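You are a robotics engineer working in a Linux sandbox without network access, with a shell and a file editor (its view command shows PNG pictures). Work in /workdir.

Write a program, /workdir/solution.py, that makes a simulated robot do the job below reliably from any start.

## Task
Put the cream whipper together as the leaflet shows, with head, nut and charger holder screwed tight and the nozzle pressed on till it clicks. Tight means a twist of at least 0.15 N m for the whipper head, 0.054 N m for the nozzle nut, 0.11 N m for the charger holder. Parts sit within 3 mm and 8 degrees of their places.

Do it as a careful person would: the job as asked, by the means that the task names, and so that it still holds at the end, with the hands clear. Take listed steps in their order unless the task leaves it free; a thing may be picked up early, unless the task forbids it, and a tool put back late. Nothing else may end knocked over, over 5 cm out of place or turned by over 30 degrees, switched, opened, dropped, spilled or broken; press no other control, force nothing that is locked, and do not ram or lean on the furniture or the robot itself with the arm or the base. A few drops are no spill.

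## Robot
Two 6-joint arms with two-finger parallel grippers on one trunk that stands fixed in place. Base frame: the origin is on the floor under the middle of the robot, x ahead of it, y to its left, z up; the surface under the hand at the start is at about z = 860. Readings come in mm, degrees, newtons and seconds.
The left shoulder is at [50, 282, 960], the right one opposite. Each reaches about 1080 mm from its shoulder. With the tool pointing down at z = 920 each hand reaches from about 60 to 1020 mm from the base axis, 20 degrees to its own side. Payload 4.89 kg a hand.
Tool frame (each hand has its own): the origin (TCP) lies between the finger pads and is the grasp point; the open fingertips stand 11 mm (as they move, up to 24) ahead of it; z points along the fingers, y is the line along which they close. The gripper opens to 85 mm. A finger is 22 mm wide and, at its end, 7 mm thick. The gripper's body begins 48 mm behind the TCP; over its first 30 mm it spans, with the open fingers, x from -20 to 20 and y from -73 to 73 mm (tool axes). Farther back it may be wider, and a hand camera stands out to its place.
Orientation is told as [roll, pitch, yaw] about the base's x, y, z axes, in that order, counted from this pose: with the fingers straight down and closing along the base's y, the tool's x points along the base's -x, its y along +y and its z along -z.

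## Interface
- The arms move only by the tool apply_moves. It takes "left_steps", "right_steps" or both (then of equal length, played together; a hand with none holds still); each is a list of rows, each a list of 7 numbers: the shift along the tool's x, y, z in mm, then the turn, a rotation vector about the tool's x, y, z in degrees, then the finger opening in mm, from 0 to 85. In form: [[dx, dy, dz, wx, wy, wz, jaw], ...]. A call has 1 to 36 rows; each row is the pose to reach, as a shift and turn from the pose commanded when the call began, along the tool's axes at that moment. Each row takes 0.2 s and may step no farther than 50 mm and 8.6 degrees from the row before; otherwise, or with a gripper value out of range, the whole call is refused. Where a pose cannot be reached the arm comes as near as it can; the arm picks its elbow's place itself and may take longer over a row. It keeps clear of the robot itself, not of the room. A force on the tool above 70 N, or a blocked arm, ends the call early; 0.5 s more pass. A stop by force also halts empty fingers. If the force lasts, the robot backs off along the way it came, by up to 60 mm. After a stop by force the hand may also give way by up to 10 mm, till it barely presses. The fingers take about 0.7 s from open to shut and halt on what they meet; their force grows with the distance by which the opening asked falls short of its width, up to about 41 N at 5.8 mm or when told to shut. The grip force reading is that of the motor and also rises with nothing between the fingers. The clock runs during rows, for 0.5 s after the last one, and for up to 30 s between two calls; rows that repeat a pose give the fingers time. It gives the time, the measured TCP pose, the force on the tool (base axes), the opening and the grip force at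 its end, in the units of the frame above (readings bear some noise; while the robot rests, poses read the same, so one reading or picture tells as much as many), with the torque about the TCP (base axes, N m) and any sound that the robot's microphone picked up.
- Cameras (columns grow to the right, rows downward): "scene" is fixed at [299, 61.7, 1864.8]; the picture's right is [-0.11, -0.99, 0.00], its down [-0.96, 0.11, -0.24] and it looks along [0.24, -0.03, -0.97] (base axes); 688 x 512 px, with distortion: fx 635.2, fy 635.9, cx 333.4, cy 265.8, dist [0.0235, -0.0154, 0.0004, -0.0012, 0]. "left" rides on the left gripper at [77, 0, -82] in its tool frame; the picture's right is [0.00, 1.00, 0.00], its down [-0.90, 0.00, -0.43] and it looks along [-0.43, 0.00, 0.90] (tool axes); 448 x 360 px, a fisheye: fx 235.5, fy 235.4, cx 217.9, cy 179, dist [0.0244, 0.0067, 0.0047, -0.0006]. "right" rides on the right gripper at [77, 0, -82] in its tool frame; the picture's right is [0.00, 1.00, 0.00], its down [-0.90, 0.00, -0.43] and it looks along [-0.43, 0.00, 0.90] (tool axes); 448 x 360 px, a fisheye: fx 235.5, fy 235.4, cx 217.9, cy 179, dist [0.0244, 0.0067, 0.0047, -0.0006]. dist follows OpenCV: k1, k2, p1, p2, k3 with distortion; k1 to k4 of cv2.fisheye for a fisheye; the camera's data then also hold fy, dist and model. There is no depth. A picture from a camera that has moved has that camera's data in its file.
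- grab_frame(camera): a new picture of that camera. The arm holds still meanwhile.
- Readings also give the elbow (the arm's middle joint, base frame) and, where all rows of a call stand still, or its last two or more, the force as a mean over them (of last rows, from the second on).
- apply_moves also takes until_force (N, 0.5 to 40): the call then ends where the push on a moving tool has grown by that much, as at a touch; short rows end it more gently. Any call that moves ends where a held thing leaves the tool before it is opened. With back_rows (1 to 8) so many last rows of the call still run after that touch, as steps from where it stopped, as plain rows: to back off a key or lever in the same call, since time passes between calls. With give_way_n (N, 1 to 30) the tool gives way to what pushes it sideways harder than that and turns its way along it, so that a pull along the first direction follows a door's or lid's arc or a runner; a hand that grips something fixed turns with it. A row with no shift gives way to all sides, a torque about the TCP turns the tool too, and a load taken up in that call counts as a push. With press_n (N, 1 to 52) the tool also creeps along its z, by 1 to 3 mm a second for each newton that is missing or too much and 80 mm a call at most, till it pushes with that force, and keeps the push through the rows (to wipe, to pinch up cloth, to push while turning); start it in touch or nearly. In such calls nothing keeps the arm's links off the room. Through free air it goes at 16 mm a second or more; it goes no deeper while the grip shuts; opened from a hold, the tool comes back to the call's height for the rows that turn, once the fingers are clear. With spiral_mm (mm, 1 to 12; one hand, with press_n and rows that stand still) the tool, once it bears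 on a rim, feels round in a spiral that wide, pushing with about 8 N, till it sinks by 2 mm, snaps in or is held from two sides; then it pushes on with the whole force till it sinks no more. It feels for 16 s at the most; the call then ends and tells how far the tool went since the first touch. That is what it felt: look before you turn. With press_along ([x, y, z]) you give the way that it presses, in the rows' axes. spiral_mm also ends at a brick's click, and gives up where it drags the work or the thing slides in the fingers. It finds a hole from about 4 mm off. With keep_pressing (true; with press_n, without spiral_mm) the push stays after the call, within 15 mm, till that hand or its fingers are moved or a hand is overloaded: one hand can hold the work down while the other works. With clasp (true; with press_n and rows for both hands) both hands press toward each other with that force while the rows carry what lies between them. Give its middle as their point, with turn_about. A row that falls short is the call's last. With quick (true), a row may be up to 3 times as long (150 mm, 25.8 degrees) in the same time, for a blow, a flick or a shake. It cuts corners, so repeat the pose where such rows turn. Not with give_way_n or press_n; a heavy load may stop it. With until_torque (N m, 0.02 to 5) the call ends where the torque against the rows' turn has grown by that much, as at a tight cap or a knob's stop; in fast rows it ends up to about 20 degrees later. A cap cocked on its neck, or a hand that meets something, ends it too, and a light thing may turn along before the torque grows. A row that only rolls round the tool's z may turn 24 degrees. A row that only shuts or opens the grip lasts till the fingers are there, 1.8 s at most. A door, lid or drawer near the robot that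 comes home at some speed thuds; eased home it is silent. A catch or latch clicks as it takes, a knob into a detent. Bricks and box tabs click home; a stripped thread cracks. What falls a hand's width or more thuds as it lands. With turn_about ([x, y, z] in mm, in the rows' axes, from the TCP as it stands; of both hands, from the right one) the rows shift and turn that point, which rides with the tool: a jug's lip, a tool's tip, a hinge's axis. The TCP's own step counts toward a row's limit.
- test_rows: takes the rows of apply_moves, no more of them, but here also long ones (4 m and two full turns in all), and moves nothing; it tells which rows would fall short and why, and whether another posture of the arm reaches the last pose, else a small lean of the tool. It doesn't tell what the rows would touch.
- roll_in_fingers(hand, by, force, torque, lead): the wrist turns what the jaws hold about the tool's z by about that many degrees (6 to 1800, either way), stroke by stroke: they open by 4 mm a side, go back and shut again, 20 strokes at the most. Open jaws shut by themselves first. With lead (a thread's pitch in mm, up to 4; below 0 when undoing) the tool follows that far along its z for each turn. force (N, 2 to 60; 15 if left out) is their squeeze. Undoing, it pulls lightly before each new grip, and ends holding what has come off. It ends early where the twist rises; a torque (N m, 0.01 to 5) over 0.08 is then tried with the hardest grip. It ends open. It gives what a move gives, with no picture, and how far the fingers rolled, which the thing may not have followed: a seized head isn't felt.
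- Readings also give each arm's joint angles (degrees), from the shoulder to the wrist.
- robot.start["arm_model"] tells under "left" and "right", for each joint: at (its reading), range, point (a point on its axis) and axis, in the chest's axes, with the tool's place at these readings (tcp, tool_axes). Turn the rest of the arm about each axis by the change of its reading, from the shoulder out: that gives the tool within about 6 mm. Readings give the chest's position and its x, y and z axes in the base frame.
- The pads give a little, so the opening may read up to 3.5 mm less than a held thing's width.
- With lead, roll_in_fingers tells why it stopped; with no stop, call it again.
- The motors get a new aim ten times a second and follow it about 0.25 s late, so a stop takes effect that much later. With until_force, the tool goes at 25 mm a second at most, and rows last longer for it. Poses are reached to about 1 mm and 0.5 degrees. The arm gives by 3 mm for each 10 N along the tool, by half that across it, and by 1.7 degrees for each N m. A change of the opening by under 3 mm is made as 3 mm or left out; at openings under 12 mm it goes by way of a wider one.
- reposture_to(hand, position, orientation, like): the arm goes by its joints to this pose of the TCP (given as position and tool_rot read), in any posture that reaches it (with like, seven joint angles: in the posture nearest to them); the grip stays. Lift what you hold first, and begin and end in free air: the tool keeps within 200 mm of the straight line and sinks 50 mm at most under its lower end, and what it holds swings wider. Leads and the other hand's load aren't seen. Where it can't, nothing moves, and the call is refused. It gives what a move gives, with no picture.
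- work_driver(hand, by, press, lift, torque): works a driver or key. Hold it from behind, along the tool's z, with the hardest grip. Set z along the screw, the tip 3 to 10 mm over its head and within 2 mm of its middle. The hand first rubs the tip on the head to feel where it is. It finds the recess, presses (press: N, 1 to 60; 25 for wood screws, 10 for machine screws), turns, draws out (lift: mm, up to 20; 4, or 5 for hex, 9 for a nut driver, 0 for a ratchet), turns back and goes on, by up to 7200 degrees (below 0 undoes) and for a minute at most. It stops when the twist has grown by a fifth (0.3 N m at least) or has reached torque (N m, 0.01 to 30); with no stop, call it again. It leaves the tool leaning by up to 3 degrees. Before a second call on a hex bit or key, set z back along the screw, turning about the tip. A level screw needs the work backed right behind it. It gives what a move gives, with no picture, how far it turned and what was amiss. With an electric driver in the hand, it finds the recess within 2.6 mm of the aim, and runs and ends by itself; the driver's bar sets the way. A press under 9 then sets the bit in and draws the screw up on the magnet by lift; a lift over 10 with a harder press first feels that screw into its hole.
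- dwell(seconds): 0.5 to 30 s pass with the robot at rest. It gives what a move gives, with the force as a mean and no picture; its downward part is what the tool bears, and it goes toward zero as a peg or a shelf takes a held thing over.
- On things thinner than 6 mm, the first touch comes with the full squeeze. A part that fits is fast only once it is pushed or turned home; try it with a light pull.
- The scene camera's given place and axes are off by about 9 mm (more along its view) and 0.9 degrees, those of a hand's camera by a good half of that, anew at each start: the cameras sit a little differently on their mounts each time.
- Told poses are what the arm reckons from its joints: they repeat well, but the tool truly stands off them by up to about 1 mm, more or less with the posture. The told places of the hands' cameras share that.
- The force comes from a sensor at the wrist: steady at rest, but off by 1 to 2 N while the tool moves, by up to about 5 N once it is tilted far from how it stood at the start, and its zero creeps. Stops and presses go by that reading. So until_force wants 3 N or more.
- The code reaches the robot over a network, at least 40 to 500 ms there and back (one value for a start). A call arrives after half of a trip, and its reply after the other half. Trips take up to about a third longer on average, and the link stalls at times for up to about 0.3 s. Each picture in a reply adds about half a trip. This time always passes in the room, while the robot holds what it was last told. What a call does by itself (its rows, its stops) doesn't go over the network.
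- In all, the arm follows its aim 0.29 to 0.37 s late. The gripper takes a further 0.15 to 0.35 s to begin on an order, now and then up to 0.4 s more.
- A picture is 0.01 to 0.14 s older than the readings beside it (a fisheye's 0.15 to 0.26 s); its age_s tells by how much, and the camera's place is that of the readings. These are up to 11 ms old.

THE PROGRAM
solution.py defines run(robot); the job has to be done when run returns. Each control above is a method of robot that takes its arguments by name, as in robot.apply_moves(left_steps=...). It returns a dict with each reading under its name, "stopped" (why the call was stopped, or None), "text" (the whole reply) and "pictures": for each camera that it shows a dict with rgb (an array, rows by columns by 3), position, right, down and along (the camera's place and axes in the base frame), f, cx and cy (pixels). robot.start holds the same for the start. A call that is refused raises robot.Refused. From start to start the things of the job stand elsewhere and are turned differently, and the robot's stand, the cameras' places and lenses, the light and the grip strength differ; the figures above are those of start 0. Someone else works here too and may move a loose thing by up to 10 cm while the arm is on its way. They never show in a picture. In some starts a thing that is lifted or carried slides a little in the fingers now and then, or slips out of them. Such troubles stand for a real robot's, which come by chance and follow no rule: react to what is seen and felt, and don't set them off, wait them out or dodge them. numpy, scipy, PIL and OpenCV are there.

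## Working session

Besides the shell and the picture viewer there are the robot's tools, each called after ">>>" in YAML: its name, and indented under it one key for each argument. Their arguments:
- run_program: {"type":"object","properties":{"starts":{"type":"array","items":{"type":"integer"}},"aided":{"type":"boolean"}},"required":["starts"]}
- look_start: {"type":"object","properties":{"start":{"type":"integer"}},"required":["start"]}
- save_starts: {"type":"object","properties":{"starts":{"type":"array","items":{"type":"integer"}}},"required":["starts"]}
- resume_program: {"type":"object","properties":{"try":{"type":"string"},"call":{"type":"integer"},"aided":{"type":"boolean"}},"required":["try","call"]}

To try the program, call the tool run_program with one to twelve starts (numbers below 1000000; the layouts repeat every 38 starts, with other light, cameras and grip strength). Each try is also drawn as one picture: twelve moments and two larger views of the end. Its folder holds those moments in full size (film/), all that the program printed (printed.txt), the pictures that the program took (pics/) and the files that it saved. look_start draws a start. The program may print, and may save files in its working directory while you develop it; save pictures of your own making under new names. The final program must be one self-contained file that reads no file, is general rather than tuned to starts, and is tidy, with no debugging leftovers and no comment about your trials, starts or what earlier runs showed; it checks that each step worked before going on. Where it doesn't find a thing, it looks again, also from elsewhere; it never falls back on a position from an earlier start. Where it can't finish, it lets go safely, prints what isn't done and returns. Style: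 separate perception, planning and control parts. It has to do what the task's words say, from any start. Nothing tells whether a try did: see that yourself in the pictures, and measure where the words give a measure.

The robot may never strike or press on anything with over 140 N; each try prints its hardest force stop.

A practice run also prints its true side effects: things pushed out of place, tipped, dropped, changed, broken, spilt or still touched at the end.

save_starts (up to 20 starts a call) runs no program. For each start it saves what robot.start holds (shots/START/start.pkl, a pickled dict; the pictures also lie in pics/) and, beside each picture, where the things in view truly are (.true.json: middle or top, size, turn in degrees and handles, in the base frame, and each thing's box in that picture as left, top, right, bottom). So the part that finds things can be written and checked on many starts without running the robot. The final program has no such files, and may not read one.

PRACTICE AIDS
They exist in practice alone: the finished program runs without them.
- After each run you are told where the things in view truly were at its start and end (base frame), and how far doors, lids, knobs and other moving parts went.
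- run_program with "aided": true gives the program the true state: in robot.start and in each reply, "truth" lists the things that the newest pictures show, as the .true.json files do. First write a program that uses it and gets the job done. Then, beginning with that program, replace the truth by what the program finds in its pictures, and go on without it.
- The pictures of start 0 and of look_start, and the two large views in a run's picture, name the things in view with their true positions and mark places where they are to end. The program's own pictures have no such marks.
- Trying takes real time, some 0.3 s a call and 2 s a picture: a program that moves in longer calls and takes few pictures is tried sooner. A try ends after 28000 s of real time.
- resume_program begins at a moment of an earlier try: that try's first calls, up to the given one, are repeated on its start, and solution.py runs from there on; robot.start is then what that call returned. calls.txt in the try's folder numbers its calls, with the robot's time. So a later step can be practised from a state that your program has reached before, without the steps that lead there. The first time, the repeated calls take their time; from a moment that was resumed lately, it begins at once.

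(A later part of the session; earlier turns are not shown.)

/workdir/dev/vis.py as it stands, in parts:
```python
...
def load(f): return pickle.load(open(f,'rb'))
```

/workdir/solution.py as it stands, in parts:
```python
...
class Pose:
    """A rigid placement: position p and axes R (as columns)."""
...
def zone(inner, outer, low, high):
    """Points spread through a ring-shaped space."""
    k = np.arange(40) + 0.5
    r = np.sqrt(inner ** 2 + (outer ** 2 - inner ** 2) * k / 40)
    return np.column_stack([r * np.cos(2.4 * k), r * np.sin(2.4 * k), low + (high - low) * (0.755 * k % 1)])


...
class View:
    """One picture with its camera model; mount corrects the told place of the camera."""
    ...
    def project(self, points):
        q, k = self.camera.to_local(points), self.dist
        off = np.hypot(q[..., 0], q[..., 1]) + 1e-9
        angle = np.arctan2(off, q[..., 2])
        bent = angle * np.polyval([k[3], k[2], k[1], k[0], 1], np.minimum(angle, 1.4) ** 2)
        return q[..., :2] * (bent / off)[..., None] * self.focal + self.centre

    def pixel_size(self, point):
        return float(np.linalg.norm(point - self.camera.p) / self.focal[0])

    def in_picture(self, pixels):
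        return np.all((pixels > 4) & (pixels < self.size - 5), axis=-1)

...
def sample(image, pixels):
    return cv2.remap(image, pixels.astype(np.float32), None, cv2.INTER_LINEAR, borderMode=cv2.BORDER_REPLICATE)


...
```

>>> run_program:
  starts: [262,266,268,270,272,274,276,278,280,282,285]

```text
start 262: the program ran to its end; ended at 1276 s after 535 calls; force stops 0; side effects: none; picture: runs/053_start262/film.png
truly, at the start (base frame, mm): whipper bottle middle [601.0, -271.0, 939.0], turned 93.0 degrees; measuring tube middle [484.0, -283.0, 898.0], turned 179.0 degrees; head gasket middle [573.0, 33.0, 892.0], turned -102.0 degrees; gas charger middle [590.0, -439.0, 904.0], turned 77.0 degrees; whipper head middle [628.0, -73.0, 894.0], turned 157.0 degrees; nozzle nut middle [404.0, -394.0, 881.0], turned 160.0 degrees; piping nozzle middle [512.0, -35.0, 880.0], turned 107.0 degrees; charger holder middle [485.0, -148.0, 886.0], turned -138.0 degrees; dairy board middle [575.0, -193.0, 875.0], turned -102.0 degrees
truly, at the end (base frame, mm): whipper bottle middle [601.0, -270.0, 939.0], turned 90.0 degrees; whipper head middle [596.0, -264.0, 1019.0], turned 35.0 degrees; nozzle nut middle [587.0, -280.0, 1040.0], turned -18.0 degrees; piping nozzle middle [587.0, -280.0, 1062.0], turned 105.0 degrees; charger holder middle [612.0, -262.0, 1065.0], turned -1.0 degrees; raclette cheese slice middle [627.0, 410.0, 868.0]
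holder: the holder has slipped out
The whipper is put together.

start 266: the program ran to its end; ended at 1553 s after 579 calls; force stops 0; side effects: none; picture: runs/053_start266/film.png
truly, at the start (base frame, mm): whipper bottle middle [648.0, -42.0, 939.0], turned -42.0 degrees; measuring tube middle [496.0, -57.0, 898.0], turned -6.0 degrees; head gasket middle [586.0, 216.0, 892.0], turned -101.0 degrees; gas charger middle [545.0, -138.0, 904.0], turned -82.0 degrees; whipper head middle [635.0, 119.0, 894.0], turned 113.0 degrees; nozzle nut middle [454.0, -238.0, 881.0], turned 27.0 degrees; piping nozzle middle [469.0, -198.0, 880.0], turned 129.0 degrees; charger holder middle [636.0, -244.0, 886.0], turned -3.0 degrees; dairy board middle [594.0, -9.0, 875.0], turned -101.0 degrees; walnut middle [716.0, -358.0, 879.0], turned 132.0 degrees; walnut middle [712.0, -397.0, 880.0], turned 86.0 degrees; leaflet middle [834.0, -70.0, 993.0], turned -101.0 degrees; walnut middle [767.0, -363.0, 880.0], turned 111.0 degrees; walnut middle [707.0, -436.0, 880.0], turned 101.0 degrees; walnut middle [747.0, -404.0, 879.0], turned 122.0 degrees; nut tray middle [757.0, -401.0, 875.0], turned 79.0 degrees
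truly, at the end (base frame, mm): whipper bottle middle [649.0, -41.0, 939.0], turned -45.0 degrees; gas charger middle [664.0, -38.0, 1059.0], turned -85.0 degrees; whipper head middle [648.0, -33.0, 1019.0], turned 10.0 degrees; nozzle nut middle [633.0, -44.0, 1040.0], turned -150.0 degrees; piping nozzle middle [633.0, -44.0, 1062.0], turned -63.0 degrees; charger holder middle [663.0, -38.0, 1065.0], turned 165.0 degrees
tube: the tube is no longer where it was
The whipper is put together.

start 268: the program ran to its end; ended at 1339 s after 624 calls; force stops 0; side effects: none; picture: runs/053_start268/film.png
truly, at the start (base frame, mm): whipper bottle middle [502.0, 137.0, 939.0], turned 143.0 degrees; measuring tube middle [633.0, 89.0, 898.0], turned -180.0 degrees; head gasket middle [499.0, 309.0, 892.0], turned -89.0 degrees; gas charger middle [572.0, 275.0, 904.0], turned 81.0 degrees; whipper head middle [642.0, 315.0, 894.0], turned -83.0 degrees; nozzle nut middle [642.0, 22.0, 881.0], turned 162.0 degrees; piping nozzle middle [423.0, -178.0, 880.0], turned 80.0 degrees; charger holder middle [435.0, 14.0, 886.0], turned -86.0 degrees; dairy board middle [551.0, 90.0, 875.0], turned -89.0 degrees
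truly, at the end (base frame, mm): whipper bottle middle [505.0, 139.0, 939.0], turned 139.0 degrees; whipper head middle [510.0, 132.0, 1019.0], turned -146.0 degrees; nozzle nut middle [519.0, 149.0, 1040.0], turned -99.0 degrees; piping nozzle middle [519.0, 149.0, 1062.0], turned 70.0 degrees; charger holder middle [494.0, 131.0, 1065.0], turned 51.0 degrees; cheese plate middle [521.0, 667.0, 864.0], turned 90.0 degrees
truly, parts that move: linen drawer slides from 0 (shut) to 361 (open) mm: 0 at the start, 0 to 0 on the way, 0 at the end; fondue fork drawer slides from 0 (shut) to 361 (open) mm: 0 at the start, 0 to 0 on the way, 0 at the end
holder: the holder has slipped out
holder: the holder has slipped out
The whipper is put together.

start 270: the program ran to its end; ended at 1275 s after 559 calls; force stops 0; side effects: none; picture: runs/053_start270/film.png
truly, at the start (base frame, mm): whipper bottle middle [581.0, 209.0, 939.0], turned 98.0 degrees; measuring tube middle [414.0, 261.0, 898.0], turned 26.0 degrees; head gasket middle [438.0, 355.0, 892.0], turned -82.0 degrees; gas charger middle [359.0, 273.0, 892.0], turned -53.0 degrees; whipper head middle [518.0, 381.0, 894.0], turned 49.0 degrees; nozzle nut middle [426.0, 38.0, 881.0], turned 83.0 degrees; piping nozzle middle [471.0, 18.0, 880.0], turned 50.0 degrees; charger holder middle [486.0, -124.0, 886.0], turned 71.0 degrees; dairy board middle [519.0, 144.0, 875.0], turned -82.0 degrees; juice glass middle [654.0, 538.0, 903.0], turned 98.0 degrees; juice glass middle [668.0, 439.0, 903.0], turned 98.0 degrees
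truly, at the end (base frame, mm): whipper bottle middle [584.0, 206.0, 939.0], turned 92.0 degrees; whipper head middle [590.0, 201.0, 1019.0], turned -132.0 degrees; nozzle nut middle [595.0, 219.0, 1040.0], turned 46.0 degrees; piping nozzle middle [595.0, 219.0, 1062.0], turned 1.0 degrees; charger holder middle [575.0, 196.0, 1065.0], turned 32.0 degrees; raclette cheese slice middle [356.0, 727.0, 868.0]; cheese plate middle [393.0, 733.0, 864.0], turned 98.0 degrees
tube: the tube has slipped out
nut: the nut has slipped out
The whipper is put together.

start 272: the program ran to its end; ended at 1315 s after 528 calls; force stops 0; side effects: none; picture: runs/053_start272/film.png
truly, at the start (base frame, mm): whipper bottle middle [528.0, 40.0, 939.0], turned -59.0 degrees; measuring tube middle [465.0, 127.0, 898.0], turned 95.0 degrees; head gasket middle [531.0, 328.0, 892.0], turned -89.0 degrees; gas charger middle [664.0, 43.0, 904.0], turned 38.0 degrees; whipper head middle [661.0, 364.0, 894.0], turned -138.0 degrees; nozzle nut middle [481.0, -124.0, 881.0], turned -2.0 degrees; piping nozzle middle [610.0, 2.0, 880.0], turned 37.0 degrees; charger holder middle [681.0, -129.0, 886.0], turned -171.0 degrees; dairy board middle [586.0, 109.0, 875.0], turned -89.0 degrees; juice glass middle [770.0, 384.0, 903.0], turned 91.0 degrees
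truly, at the end (base frame, mm): whipper bottle middle [527.0, 40.0, 939.0], turned -77.0 degrees; whipper head middle [527.0, 32.0, 1019.0], turned 175.0 degrees; nozzle nut middle [544.0, 39.0, 1040.0], turned 90.0 degrees; piping nozzle middle [544.0, 39.0, 1062.0], turned 42.0 degrees; charger holder middle [513.0, 42.0, 1065.0], turned 93.0 degrees
nut: the nut is no longer where it was
The whipper is put together.

start 274: the program ran to its end; ended at 1278 s after 506 calls; force stops 0; side effects: none; picture: runs/053_start274/film.png
truly, at the start (base frame, mm): whipper bottle middle [524.0, 65.0, 939.0], turned -148.0 degrees; measuring tube middle [614.0, 176.0, 898.0], turned 36.0 degrees; head gasket middle [466.0, 327.0, 892.0], turned -85.0 degrees; gas charger middle [570.0, -130.0, 904.0], turned -33.0 degrees; whipper head middle [418.0, 139.0, 894.0], turned -9.0 degrees; nozzle nut middle [431.0, -164.0, 881.0], turned -48.0 degrees; piping nozzle middle [459.0, -97.0, 880.0], turned 21.0 degrees; charger holder middle [514.0, -46.0, 886.0], turned 127.0 degrees; juice glass middle [692.0, 498.0, 903.0], turned 95.0 degrees; juice glass middle [701.0, 399.0, 903.0], turned 95.0 degrees; orange half middle [807.0, 498.0, 892.0], turned 95.0 degrees; orange half middle [815.0, 414.0, 892.0], turned 95.0 degrees; breakfast board middle [809.0, 487.0, 867.0], turned 95.0 degrees; raclette pan middle [590.0, 691.0, 871.0], turned 5.0 degrees; orange half middle [800.0, 583.0, 892.0], turned 95.0 degrees; raclette cheese slice middle [480.0, 710.0, 868.0]
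truly, at the end (base frame, mm): whipper bottle middle [522.0, 66.0, 939.0], turned -155.0 degrees; whipper head middle [524.0, 58.0, 1019.0], turned -169.0 degrees; nozzle nut middle [539.0, 69.0, 1040.0], turned -177.0 degrees; piping nozzle middle [539.0, 69.0, 1062.0], turned 113.0 degrees; charger holder middle [508.0, 63.0, 1065.0], turned 89.0 degrees; cheese plate middle [443.0, 707.0, 864.0], turned 95.0 degrees; raclette cheese slice middle [480.0, 710.0, 868.0]
truly, parts that move: linen drawer slides from 0 (shut) to 361 (open) mm: 0 at the start, 0 to 0 on the way, 0 at the end; fondue fork drawer slides from 0 (shut) to 361 (open) mm: 0 at the start, 0 to 0 on the way, 0 at the end
tube: the tube is no longer where it was
The whipper is put together.

start 276: the program ran to its end; ended at 1155 s after 497 calls; force stops 0; side effects: none; picture: runs/053_start276/film.png
truly, at the start (base frame, mm): whipper bottle middle [641.0, -40.0, 939.0], turned 162.0 degrees; measuring tube middle [611.0, -168.0, 898.0], turned 72.0 degrees; head gasket middle [562.0, 246.0, 892.0], turned -92.0 degrees; gas charger middle [508.0, 147.0, 904.0], turned -121.0 degrees; whipper head middle [677.0, 74.0, 894.0], turned 134.0 degrees; nozzle nut middle [535.0, -179.0, 881.0], turned -148.0 degrees; piping nozzle middle [666.0, -250.0, 880.0], turned 81.0 degrees; charger holder middle [486.0, 32.0, 886.0], turned 44.0 degrees; walnut middle [775.0, -307.0, 879.0], turned 141.0 degrees; walnut middle [776.0, -346.0, 880.0], turned 94.0 degrees; walnut middle [778.0, -385.0, 880.0], turned 110.0 degrees; walnut middle [813.0, -348.0, 879.0], turned 131.0 degrees; walnut middle [826.0, -304.0, 880.0], turned 120.0 degrees; walnut middle [810.0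, -387.0, 879.0], turned 103.0 degrees; nut tray middle [821.0, -344.0, 875.0], turned 88.0 degrees; walnut middle [861.0, -305.0, 879.0], turned 113.0 degrees
truly, at the end (base frame, mm): whipper bottle middle [646.0, -39.0, 939.0], turned 156.0 degrees; gas charger middle [656.0, -29.0, 1059.0], turned -62.0 degrees; whipper head middle [640.0, -33.0, 1019.0], turned 42.0 degrees; nozzle nut middle [633.0, -50.0, 1040.0], turned -41.0 degrees; piping nozzle middle [633.0, -50.0, 1062.0], turned 134.0 degrees; charger holder middle [656.0, -29.0, 1065.0], turned 51.0 degrees; raclette cheese slice middle [551.0, 608.0, 868.0]
The whipper is put together.

start 278: the program ran to its end; ended at 1247 s after 490 calls; force stops 0; side effects: none; picture: runs/053_start278/film.png
truly, at the start (base frame, mm): whipper bottle middle [448.0, 20.0, 939.0], turned 178.0 degrees; measuring tube middle [508.0, 162.0, 898.0], turned 121.0 degrees; head gasket middle [430.0, 148.0, 892.0], turned -94.0 degrees; gas charger middle [367.0, -18.0, 904.0], turned 176.0 degrees; whipper head middle [563.0, 34.0, 894.0], turned 17.0 degrees; nozzle nut middle [316.0, -333.0, 881.0], turned -97.0 degrees; piping nozzle middle [438.0, -179.0, 880.0], turned 146.0 degrees; charger holder middle [518.0, -244.0, 886.0], turned 128.0 degrees; walnut middle [637.0, -375.0, 879.0], turned 140.0 degrees; juice glass middle [676.0, 200.0, 903.0], turned 87.0 degrees; leaflet middle [713.0, -73.0, 993.0], turned -93.0 degrees; juice glass middle [682.0, 300.0, 903.0], turned 87.0 degrees; dairy board middle [466.0, -75.0, 875.0], turned -94.0 degrees; walnut middle [637.0, -414.0, 880.0], turned 93.0 degrees; walnut middle [688.0, -372.0, 880.0], turned 119.0 degrees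; walnut middle [674.0, -416.0, 879.0], turned 130.0 degrees
truly, at the end (base frame, mm): whipper bottle middle [450.0, 20.0, 939.0], turned 170.0 degrees; whipper head middle [451.0, 28.0, 1019.0], turned -4.0 degrees; nozzle nut middle [434.0, 21.0, 1040.0], turned -15.0 degrees; piping nozzle middle [434.0, 21.0, 1062.0], turned -2.0 degrees; charger holder middle [464.0, 19.0, 1065.0], turned 27.0 degrees; raclette cheese slice middle [427.0, 544.0, 868.0]; cheese plate middle [465.0, 542.0, 864.0], turned 87.0 degrees; raclette cheese slice middle [503.0, 540.0, 868.0]; raclette pan middle [609.0, 505.0, 871.0], turned -3.0 degrees; walnut middle [638.0, -453.0, 880.0], turned 109.0 degrees; walnut middle [637.0, -414.0, 880.0], turned 93.0 degrees
The whipper is put together.

start 280: the program ran to its end; ended at 1277 s after 482 calls; force stops 0; side effects: none; picture: runs/053_start280/film.png
truly, at the start (base frame, mm): whipper bottle middle [581.0, -101.0, 939.0], turned -77.0 degrees; measuring tube middle [456.0, -140.0, 898.0], turned -118.0 degrees; head gasket middle [528.0, 148.0, 892.0], turned -97.0 degrees; gas charger middle [546.0, 52.0, 904.0], turned -54.0 degrees; whipper head middle [648.0, 116.0, 894.0], turned 45.0 degrees; nozzle nut middle [436.0, 39.0, 881.0], turned -66.0 degrees; piping nozzle middle [473.0, -21.0, 880.0], turned 53.0 degrees; charger holder middle [532.0, -248.0, 886.0], turned -138.0 degrees; dairy board middle [552.0, -76.0, 875.0], turned -97.0 degrees
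truly, at the end (base frame, mm): whipper bottle middle [581.0, -102.0, 939.0], turned -80.0 degrees; gas charger middle [570.0, -110.0, 1059.0], turned -56.0 degrees; whipper head middle [586.0, -109.0, 1019.0], turned -147.0 degrees; nozzle nut middle [596.0, -93.0, 1040.0], turned -129.0 degrees; piping nozzle middle [596.0, -93.0, 1062.0], turned 72.0 degrees; charger holder middle [570.0, -110.0, 1065.0], turned 11.0 degrees; raclette cheese slice middle [547.0, 520.0, 868.0]; cheese plate middle [585.0, 515.0, 864.0], turned 83.0 degrees; raclette cheese slice middle [622.0, 511.0, 868.0]
The whipper is put together.

start 282: the program ran to its end; ended at 1202 s after 522 calls; force stops 0; side effects: none; picture: runs/053_start282/film.png
truly, at the start (base frame, mm): whipper bottle middle [586.0, -121.0, 939.0], turned 50.0 degrees; measuring tube middle [562.0, -207.0, 898.0], turned 167.0 degrees; head gasket middle [505.0, 151.0, 892.0], turned -85.0 degrees; gas charger middle [694.0, -216.0, 904.0], turned 83.0 degrees; whipper head middle [626.0, 165.0, 894.0], turned -112.0 degrees; nozzle nut middle [683.0, -309.0, 881.0], turned -55.0 degrees; piping nozzle middle [472.0, -350.0, 880.0], turned -24.0 degrees; charger holder middle [488.0, -209.0, 886.0], turned 109.0 degrees
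truly, at the end (base frame, mm): whipper bottle middle [590.0, -118.0, 939.0], turned 33.0 degrees; gas charger middle [602.0, -110.0, 1059.0], turned 110.0 degrees; whipper head middle [586.0, -112.0, 1019.0], turned 35.0 degrees; nozzle nut middle [576.0, -128.0, 1040.0], turned 157.0 degrees; piping nozzle middle [576.0, -128.0, 1062.0], turned -30.0 degrees; charger holder middle [602.0, -110.0, 1065.0], turned 72.0 degrees; raclette cheese slice middle [449.0, 549.0, 868.0]; cheese plate middle [487.0, 552.0, 864.0], turned 95.0 degrees; raclette cheese slice middle [525.0, 555.0, 868.0]
truly, parts that move: linen drawer slides from 0 (shut) to 361 (open) mm: 0 at the start, 0 to 0 on the way, 0 at the end; fondue fork drawer slides from 0 (shut) to 361 (open) mm: 0 at the start, 0 to 0 on the way, 0 at the end
The whipper is put together.

start 285: the program ran to its end; ended at 1225 s after 565 calls; force stops 0; side effects: none; picture: runs/053_start285/film.png
truly, at the start (base frame, mm): whipper bottle middle [412.0, 90.0, 939.0], turned -24.0 degrees; measuring tube middle [482.0, 356.0, 898.0], turned 111.0 degrees; head gasket middle [383.0, 290.0, 892.0], turned -79.0 degrees; gas charger middle [335.0, 170.0, 904.0], turned 73.0 degrees; whipper head middle [570.0, 47.0, 894.0], turned 167.0 degrees; nozzle nut middle [457.0, -107.0, 881.0], turned -65.0 degrees; piping nozzle middle [416.0, -106.0, 880.0], turned -100.0 degrees; charger holder middle [557.0, 131.0, 886.0], turned 76.0 degrees; dairy board middle [476.0, 84.0, 875.0], turned -79.0 degrees; leaflet middle [713.0, 132.0, 993.0], turned -79.0 degrees; juice glass middle [608.0, 387.0, 903.0], turned 101.0 degrees
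truly, at the end (base frame, mm): whipper bottle middle [414.0, 104.0, 939.0], turned -54.0 degrees; whipper head middle [409.0, 110.0, 1019.0], turned 38.0 degrees; nozzle nut middle [401.0, 94.0, 1040.0], turned 96.0 degrees; piping nozzle middle [401.0, 94.0, 1062.0], turned 22.0 degrees; charger holder middle [426.0, 112.0, 1065.0], turned -21.0 degrees; raclette cheese slice middle [280.0, 657.0, 868.0]; cheese plate middle [318.0, 665.0, 864.0], turned 101.0 degrees; raclette cheese slice middle [355.0, 672.0, 868.0]; juice glass middle [589.0, 485.0, 903.0], turned 101.0 degrees; juice glass middle [608.0, 387.0, 903.0], turned 101.0 degrees
nut: the nut is no longer where it was
The whipper is put together.
```

```bash
cd /workdir; cmp solution.py dev/solution_053.py && echo same; cat dev/hidden.py; python3 dev/hidden.py 053 "{262:((601,-270),(612,-262)),266:((649,-41),(663,-38)),268:((505,139),(494,131)),270:((584,206),(575,196)),272:((527,40),(513,42)),274:((522,66),(508,63)),276:((646,-39),(656,-29)),278:((450,20),(464,19)),280:((581,-102),(570,-110)),282:((590,-118),(602,-110)),285:((414,104),(426,112))}"; python3 dev/check.py; grep -n "open(\|truth\|pickle\|imwrite\|^import\|^from" solution.py; grep -n "#" solution.py | grep -v "=====" | head -20
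```

```text
same
import sys,glob,json
exec(open('/workdir/solution.py').read())
run_,ends=sys.argv[1],eval(sys.argv[2]); tiles=[]
for n,(b,h) in ends.items():
    P=[np.array([*b,1011.]),np.array([*h,1070.])]; last=[None,None]; row=[]
    for f in sorted(glob.glob(f'runs/{run_}_start{n}/pics/*t.json')):
        d=json.load(open(f)); d['rgb']=cv2.imread(f[:-4]+'png')[:,:,::-1].copy()
        if np.linalg.norm(np.array(d['position'])-P[0])>290: continue
        v=View(d,np.zeros(6),Pose(),70)
        for k,(col,pts) in enumerate((('red',zone(16,22,0,0)),('gold',zone(0,6,-15,15)))):
            px=v.project(P[k]+pts)
            if v.in_picture(px).all() and sample(cv2.dilate(v.colours[col],np.ones((25,25),np.uint8)),px[None]).mean()>.6: last[k]=(f,v)
    for k,x in enumerate(last):
        if x is None: print('none',n,k); row.append(np.zeros((200,200,3),np.uint8)); continue
        f,v=x
        c=v.project(P[k]-Z*10*k); s=200/(95/v.pixel_size(P[k]))
        im=cv2.warpAffine(v.rgb[:,:,::-1].copy(),np.array([[s,0,100-c[0]*s],[0,s,100-c[1]*s]]),(200,200),flags=cv2.INTER_CUBIC)
        cv2.putText(im,f"{n}:{f.split('/')[-1][:3]}",(3,14),0,.5,(0,255,255)); row.append(im)
    e=cv2.imread(sorted(glob.glob(f'runs/{run_}_start{n}/film/*.png'))[-1]); row.append(cv2.resize(e,(269,200),interpolation=cv2.INTER_AREA)); tiles.append(np.hstack(row))
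cv2.imwrite('/tmp/hidden.png',np.vstack([np.hstack(tiles[i:i+2]) for i in range(0,len(tiles),2)]))
checked 2261 lines
5:import contextlib
6:import copy
7:import itertools
8:from collections import namedtuple
10:import cv2
11:import numpy as np
12:from scipy.optimize import least_squares
13:from scipy.spatial import KDTree
14:from scipy.spatial.distance import cdist
15:from scipy.spatial.transform import Rotation
39:# Geometry
134:# The parts, as solids of revolution
281:# Where a part belongs: its foot in the frame of another part; and how far above that it first
282:# bears on the other, lands when it misses the hole, and begins to overlap with anything.
296:# How a standing part is taken: the fingertips' height over its foot, the width in the jaws,
297:# their opening before and after, how far that width may be off, and how far off its axis they close.
307:# How a part is screwed: pitch; the push while it runs down; the twist that tells it is snug,
308:# the twist aimed at and the least that will do; the fingertips' least height over its seat;
309:# and the lift that clears its neighbours when the hand turns back.
484:# Perception
983:# Planning
1559:# ControlTraceback (most recent call last):
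  File "/workdir/dev/hidden.py", line 20, in <module>
    cv2.imwrite('/tmp/hidden.png',np.vstack([np.hstack(tiles[i:i+2]) for i in range(0,len(tiles),2)]))
                                  ~~~~~~~~~^^^^^^^^^^^^^^^^^^^^^^^^^^^^^^^^^^^^^^^^^^^^^^^^^^^^^^^^^^
    return _nx.concatenate(arrs, 0, dtype=dtype, casting=casting)
           ~~~~~~~~~~~~~~~^^^^^^^^^^^^^^^^^^^^^^^^^^^^^^^^^^^^^^^
ValueError: all the input array dimensions except for the concatenation axis must match exactly, but along dimension 1, the array at index 0 has size 1338 and the array at index 5 has size 669
```

View /tmp/hidden.png

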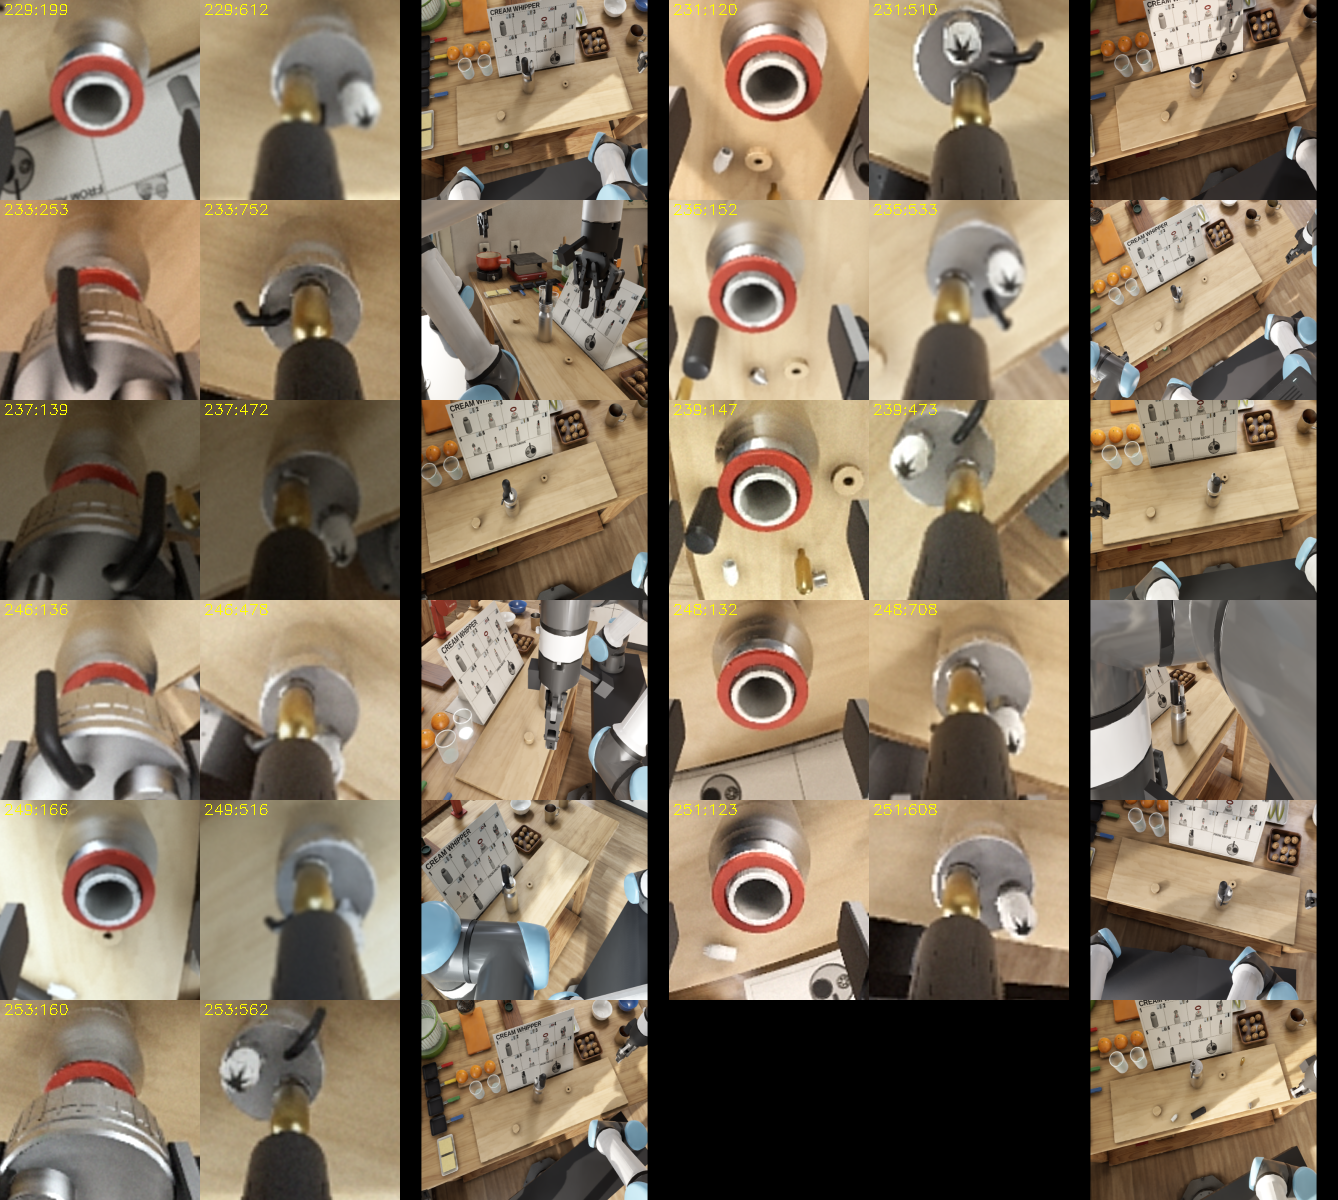

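```bash
cd /workdir; cat > dev/hidden.py <<'E'
import sys,glob,json
exec(open('/workdir/solution.py').read())
run_,ends=sys.argv[1],eval(sys.argv[2]); tiles=[]
for n,(b,h) in ends.items():
    P=[np.array([*b,1011.]),np.array([*h,1070.])]; last=[None,None]; row=[]
    for f in sorted(glob.glob(f'runs/{run_}_start{n}/pics/*t.json')):
        d=json.load(open(f)); d['rgb']=cv2.imread(f[:-4]+'png')[:,:,::-1].copy()
        if np.linalg.norm(np.array(d['position'])-P[0])>290: continue
        v=View(d,np.zeros(6),Pose(),70)
        for k,(col,pts,lim) in enumerate((('red',zone(16,22,0,0),.92),('gold',zone(0,6,-15,15),.6))):
            px=v.project(P[k]+pts)
            if v.in_picture(px).all() and sample(cv2.dilate(v.colours[col],np.ones((25,25),np.uint8)),px[None]).mean()>lim: last[k]=(f,v)
    for k,x in enumerate(last):
        if x is None: print('none',n,k); row.append(np.zeros((200,200,3),np.uint8)); continue
        f,v=x
        c=v.project(P[k]-Z*10*k); s=200/(95/v.pixel_size(P[k]))
        im=cv2.warpAffine(v.rgb[:,:,::-1].copy(),np.array([[s,0,100-c[0]*s],[0,s,100-c[1]*s]]),(200,200),flags=cv2.INTER_CUBIC)
        cv2.putText(im,f"{n}:{f.split('/')[-1][:3]}",(3,14),0,.5,(0,255,255)); row.append(im)
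    e=cv2.imread(sorted(glob.glob(f'runs/{run_}_start{n}/film/*.png'))[-1]); row.append(cv2.resize(e,(269,200),interpolation=cv2.INTER_AREA)); tiles.append(np.hstack(row))
tiles+=[tiles[0]*0]*(len(tiles)%2)
cv2.imwrite(f'/tmp/hidden_{run_}.png',np.vstack([np.hstack(tiles[i:i+2]) for i in range(0,len(tiles),2)]))
E
python3 dev/hidden.py 053 "{262:((601,-270),(612,-262)),266:((649,-41),(663,-38)),268:((505,139),(494,131)),270:((584,206),(575,196)),272:((527,40),(513,42)),274:((522,66),(508,63)),276:((646,-39),(656,-29)),278:((450,20),(464,19)),280:((581,-102),(570,-110)),282:((590,-118),(602,-110)),285:((414,104),(426,112))}"; ls -l /tmp/hidden_053.png; sed -n 307,320p solution.py
```

```text
-rw-r--r-- 1 agent agent 2288214 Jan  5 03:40 /tmp/hidden_053.png
# How a part is screwed: pitch; the push while it runs down; the twist that tells it is snug,
# the twist aimed at and the least that will do; the fingertips' least height over its seat;
# and the lift that clears its neighbours when the hand turns back.
Thread = namedtuple("Thread", "pitch press snug tight enough lowest lift")
THREADS = {"head": Thread(3, 12, 0.11, 0.33, 0.22, 8, 42),
           "nut": Thread(1, 5, 0.07, 0.115, 0.08, 11.5, 6),
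           "holder": Thread(2, 10, 0.11, 0.19, 0.145, 57, 3)}

TABLE_TOP, BOARD_TOP = 860.0, 872.0
BOARD_HALF = np.array([135.0, 440.0])
BOARD_CORNERS = np.array([[1, 1, 0], [-1, 1, 0], [-1, -1, 0], [1, -1, 0]]) * [*BOARD_HALF, 0]
POST_AT, RING_AT = np.array([-50.0, 220.0, 0.0]), np.array([42.0, -125.0, 0.0])
POST = Shape("post", None, (0, 18, 18, 18), [Lathe([(0, 0), (19, 0), (19, 18), (0, 18)])])
RING = Shape("ring", None, (5, 14, 11, 11), [Lathe([(4.8, 0), (15.9, 0), (15.9, 10, LINE), (4.8, 10, LINE)])])
```

View /tmp/hidden_053.png

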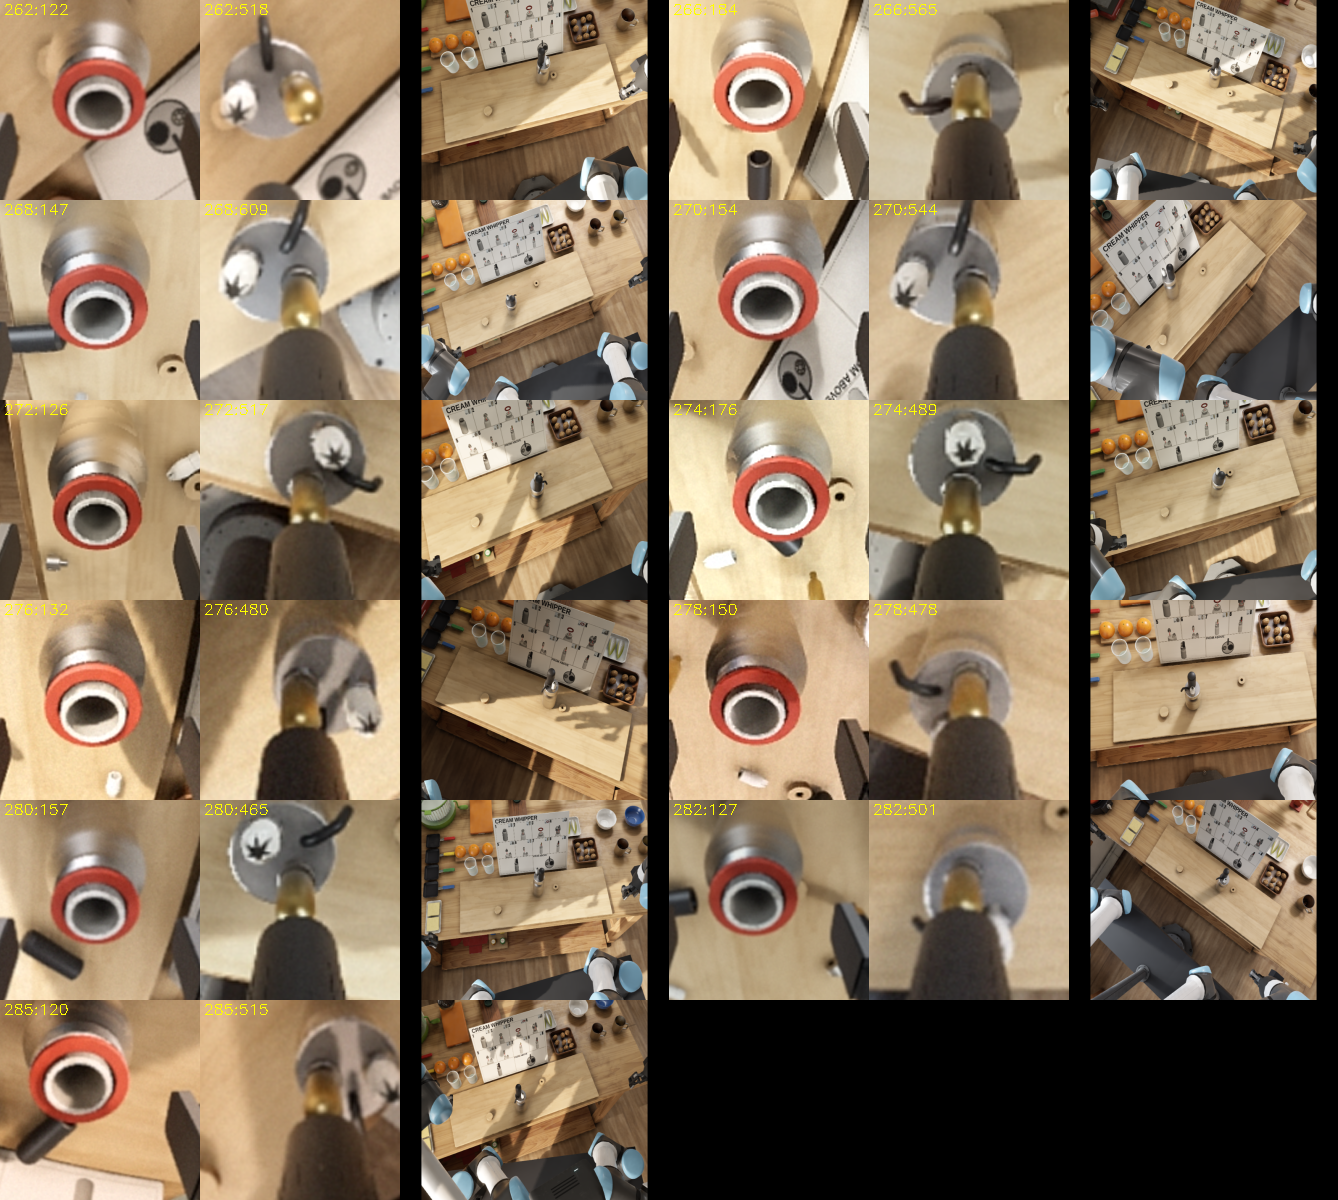

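```bash
cd /workdir; ls runs/053_start285; sed -n 512,566p runs/053_start285/calls.txt | cut -c1-170; grep -ci "snap\|click" runs/053_*/calls.txt
```

```text
calls.txt
film
film.png
pics
printed.txt
solution.py
512 1109.0 s grab_frame
513 1114.4 s apply_moves
514 1115.9 s apply_moves
515 1120.0 s apply_moves
516 1122.7 s apply_moves
517 1124.2 s apply_moves
518 1131.0 s apply_moves
519 1132.1 s apply_moves
520 1133.4 s apply_moves
521 1135.1 s apply_moves
522 1139.2 s apply_moves
523 1140.2 s apply_moves
524 1141.9 s apply_moves
525 1148.4 s apply_moves
526 1149.5 s apply_moves
527 1150.8 s apply_moves
528 1152.5 s apply_moves
529 1156.5 s apply_moves
530 1157.6 s apply_moves
531 1159.1 s apply_moves
532 1165.6 s apply_moves
533 1166.7 s apply_moves
534 1168.0 s apply_moves
535 1169.7 s apply_moves
536 1173.7 s apply_moves
537 1174.8 s apply_moves
538 1176.3 s apply_moves
539 1178.3 s apply_moves
540 1179.3 s apply_moves
541 1180.6 s apply_moves
542 1182.3 s apply_moves
543 1184.0 s apply_moves
544 1185.5 s apply_moves
545 1188.7 s apply_moves
546 1188.7 s grab_frame
547 1192.9 s apply_moves
548 1193.0 s grab_frame
549 1195.2 s apply_moves
550 1196.5 s apply_moves
551 1202.1 s apply_moves
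552 1204.5 s apply_moves
553 1206.0 s apply_moves
554 1207.1 s apply_moves
555 1208.2 s apply_moves
556 1209.3 s apply_moves
557 1210.3 s apply_moves
558 1211.4 s apply_moves
559 1212.7 s apply_moves
560 1214.4 s apply_moves
561 1216.9 s apply_moves
562 1218.2 s apply_moves
563 1220.1 s apply_moves
564 1224.3 s apply_moves
565 1225.4 s apply_moves
runs/053_start262/calls.txt:0
runs/053_start266/calls.txt:0
runs/053_start268/calls.txt:0
runs/053_start270/calls.txt:0
runs/053_start272/calls.txt:0
runs/053_start274/calls.txt:0
runs/053_start276/calls.txt:0
runs/053_start278/calls.txt:0
runs/053_start280/calls.txt:0
runs/053_start282/calls.txt:0
runs/053_start285/calls.txt:0
```

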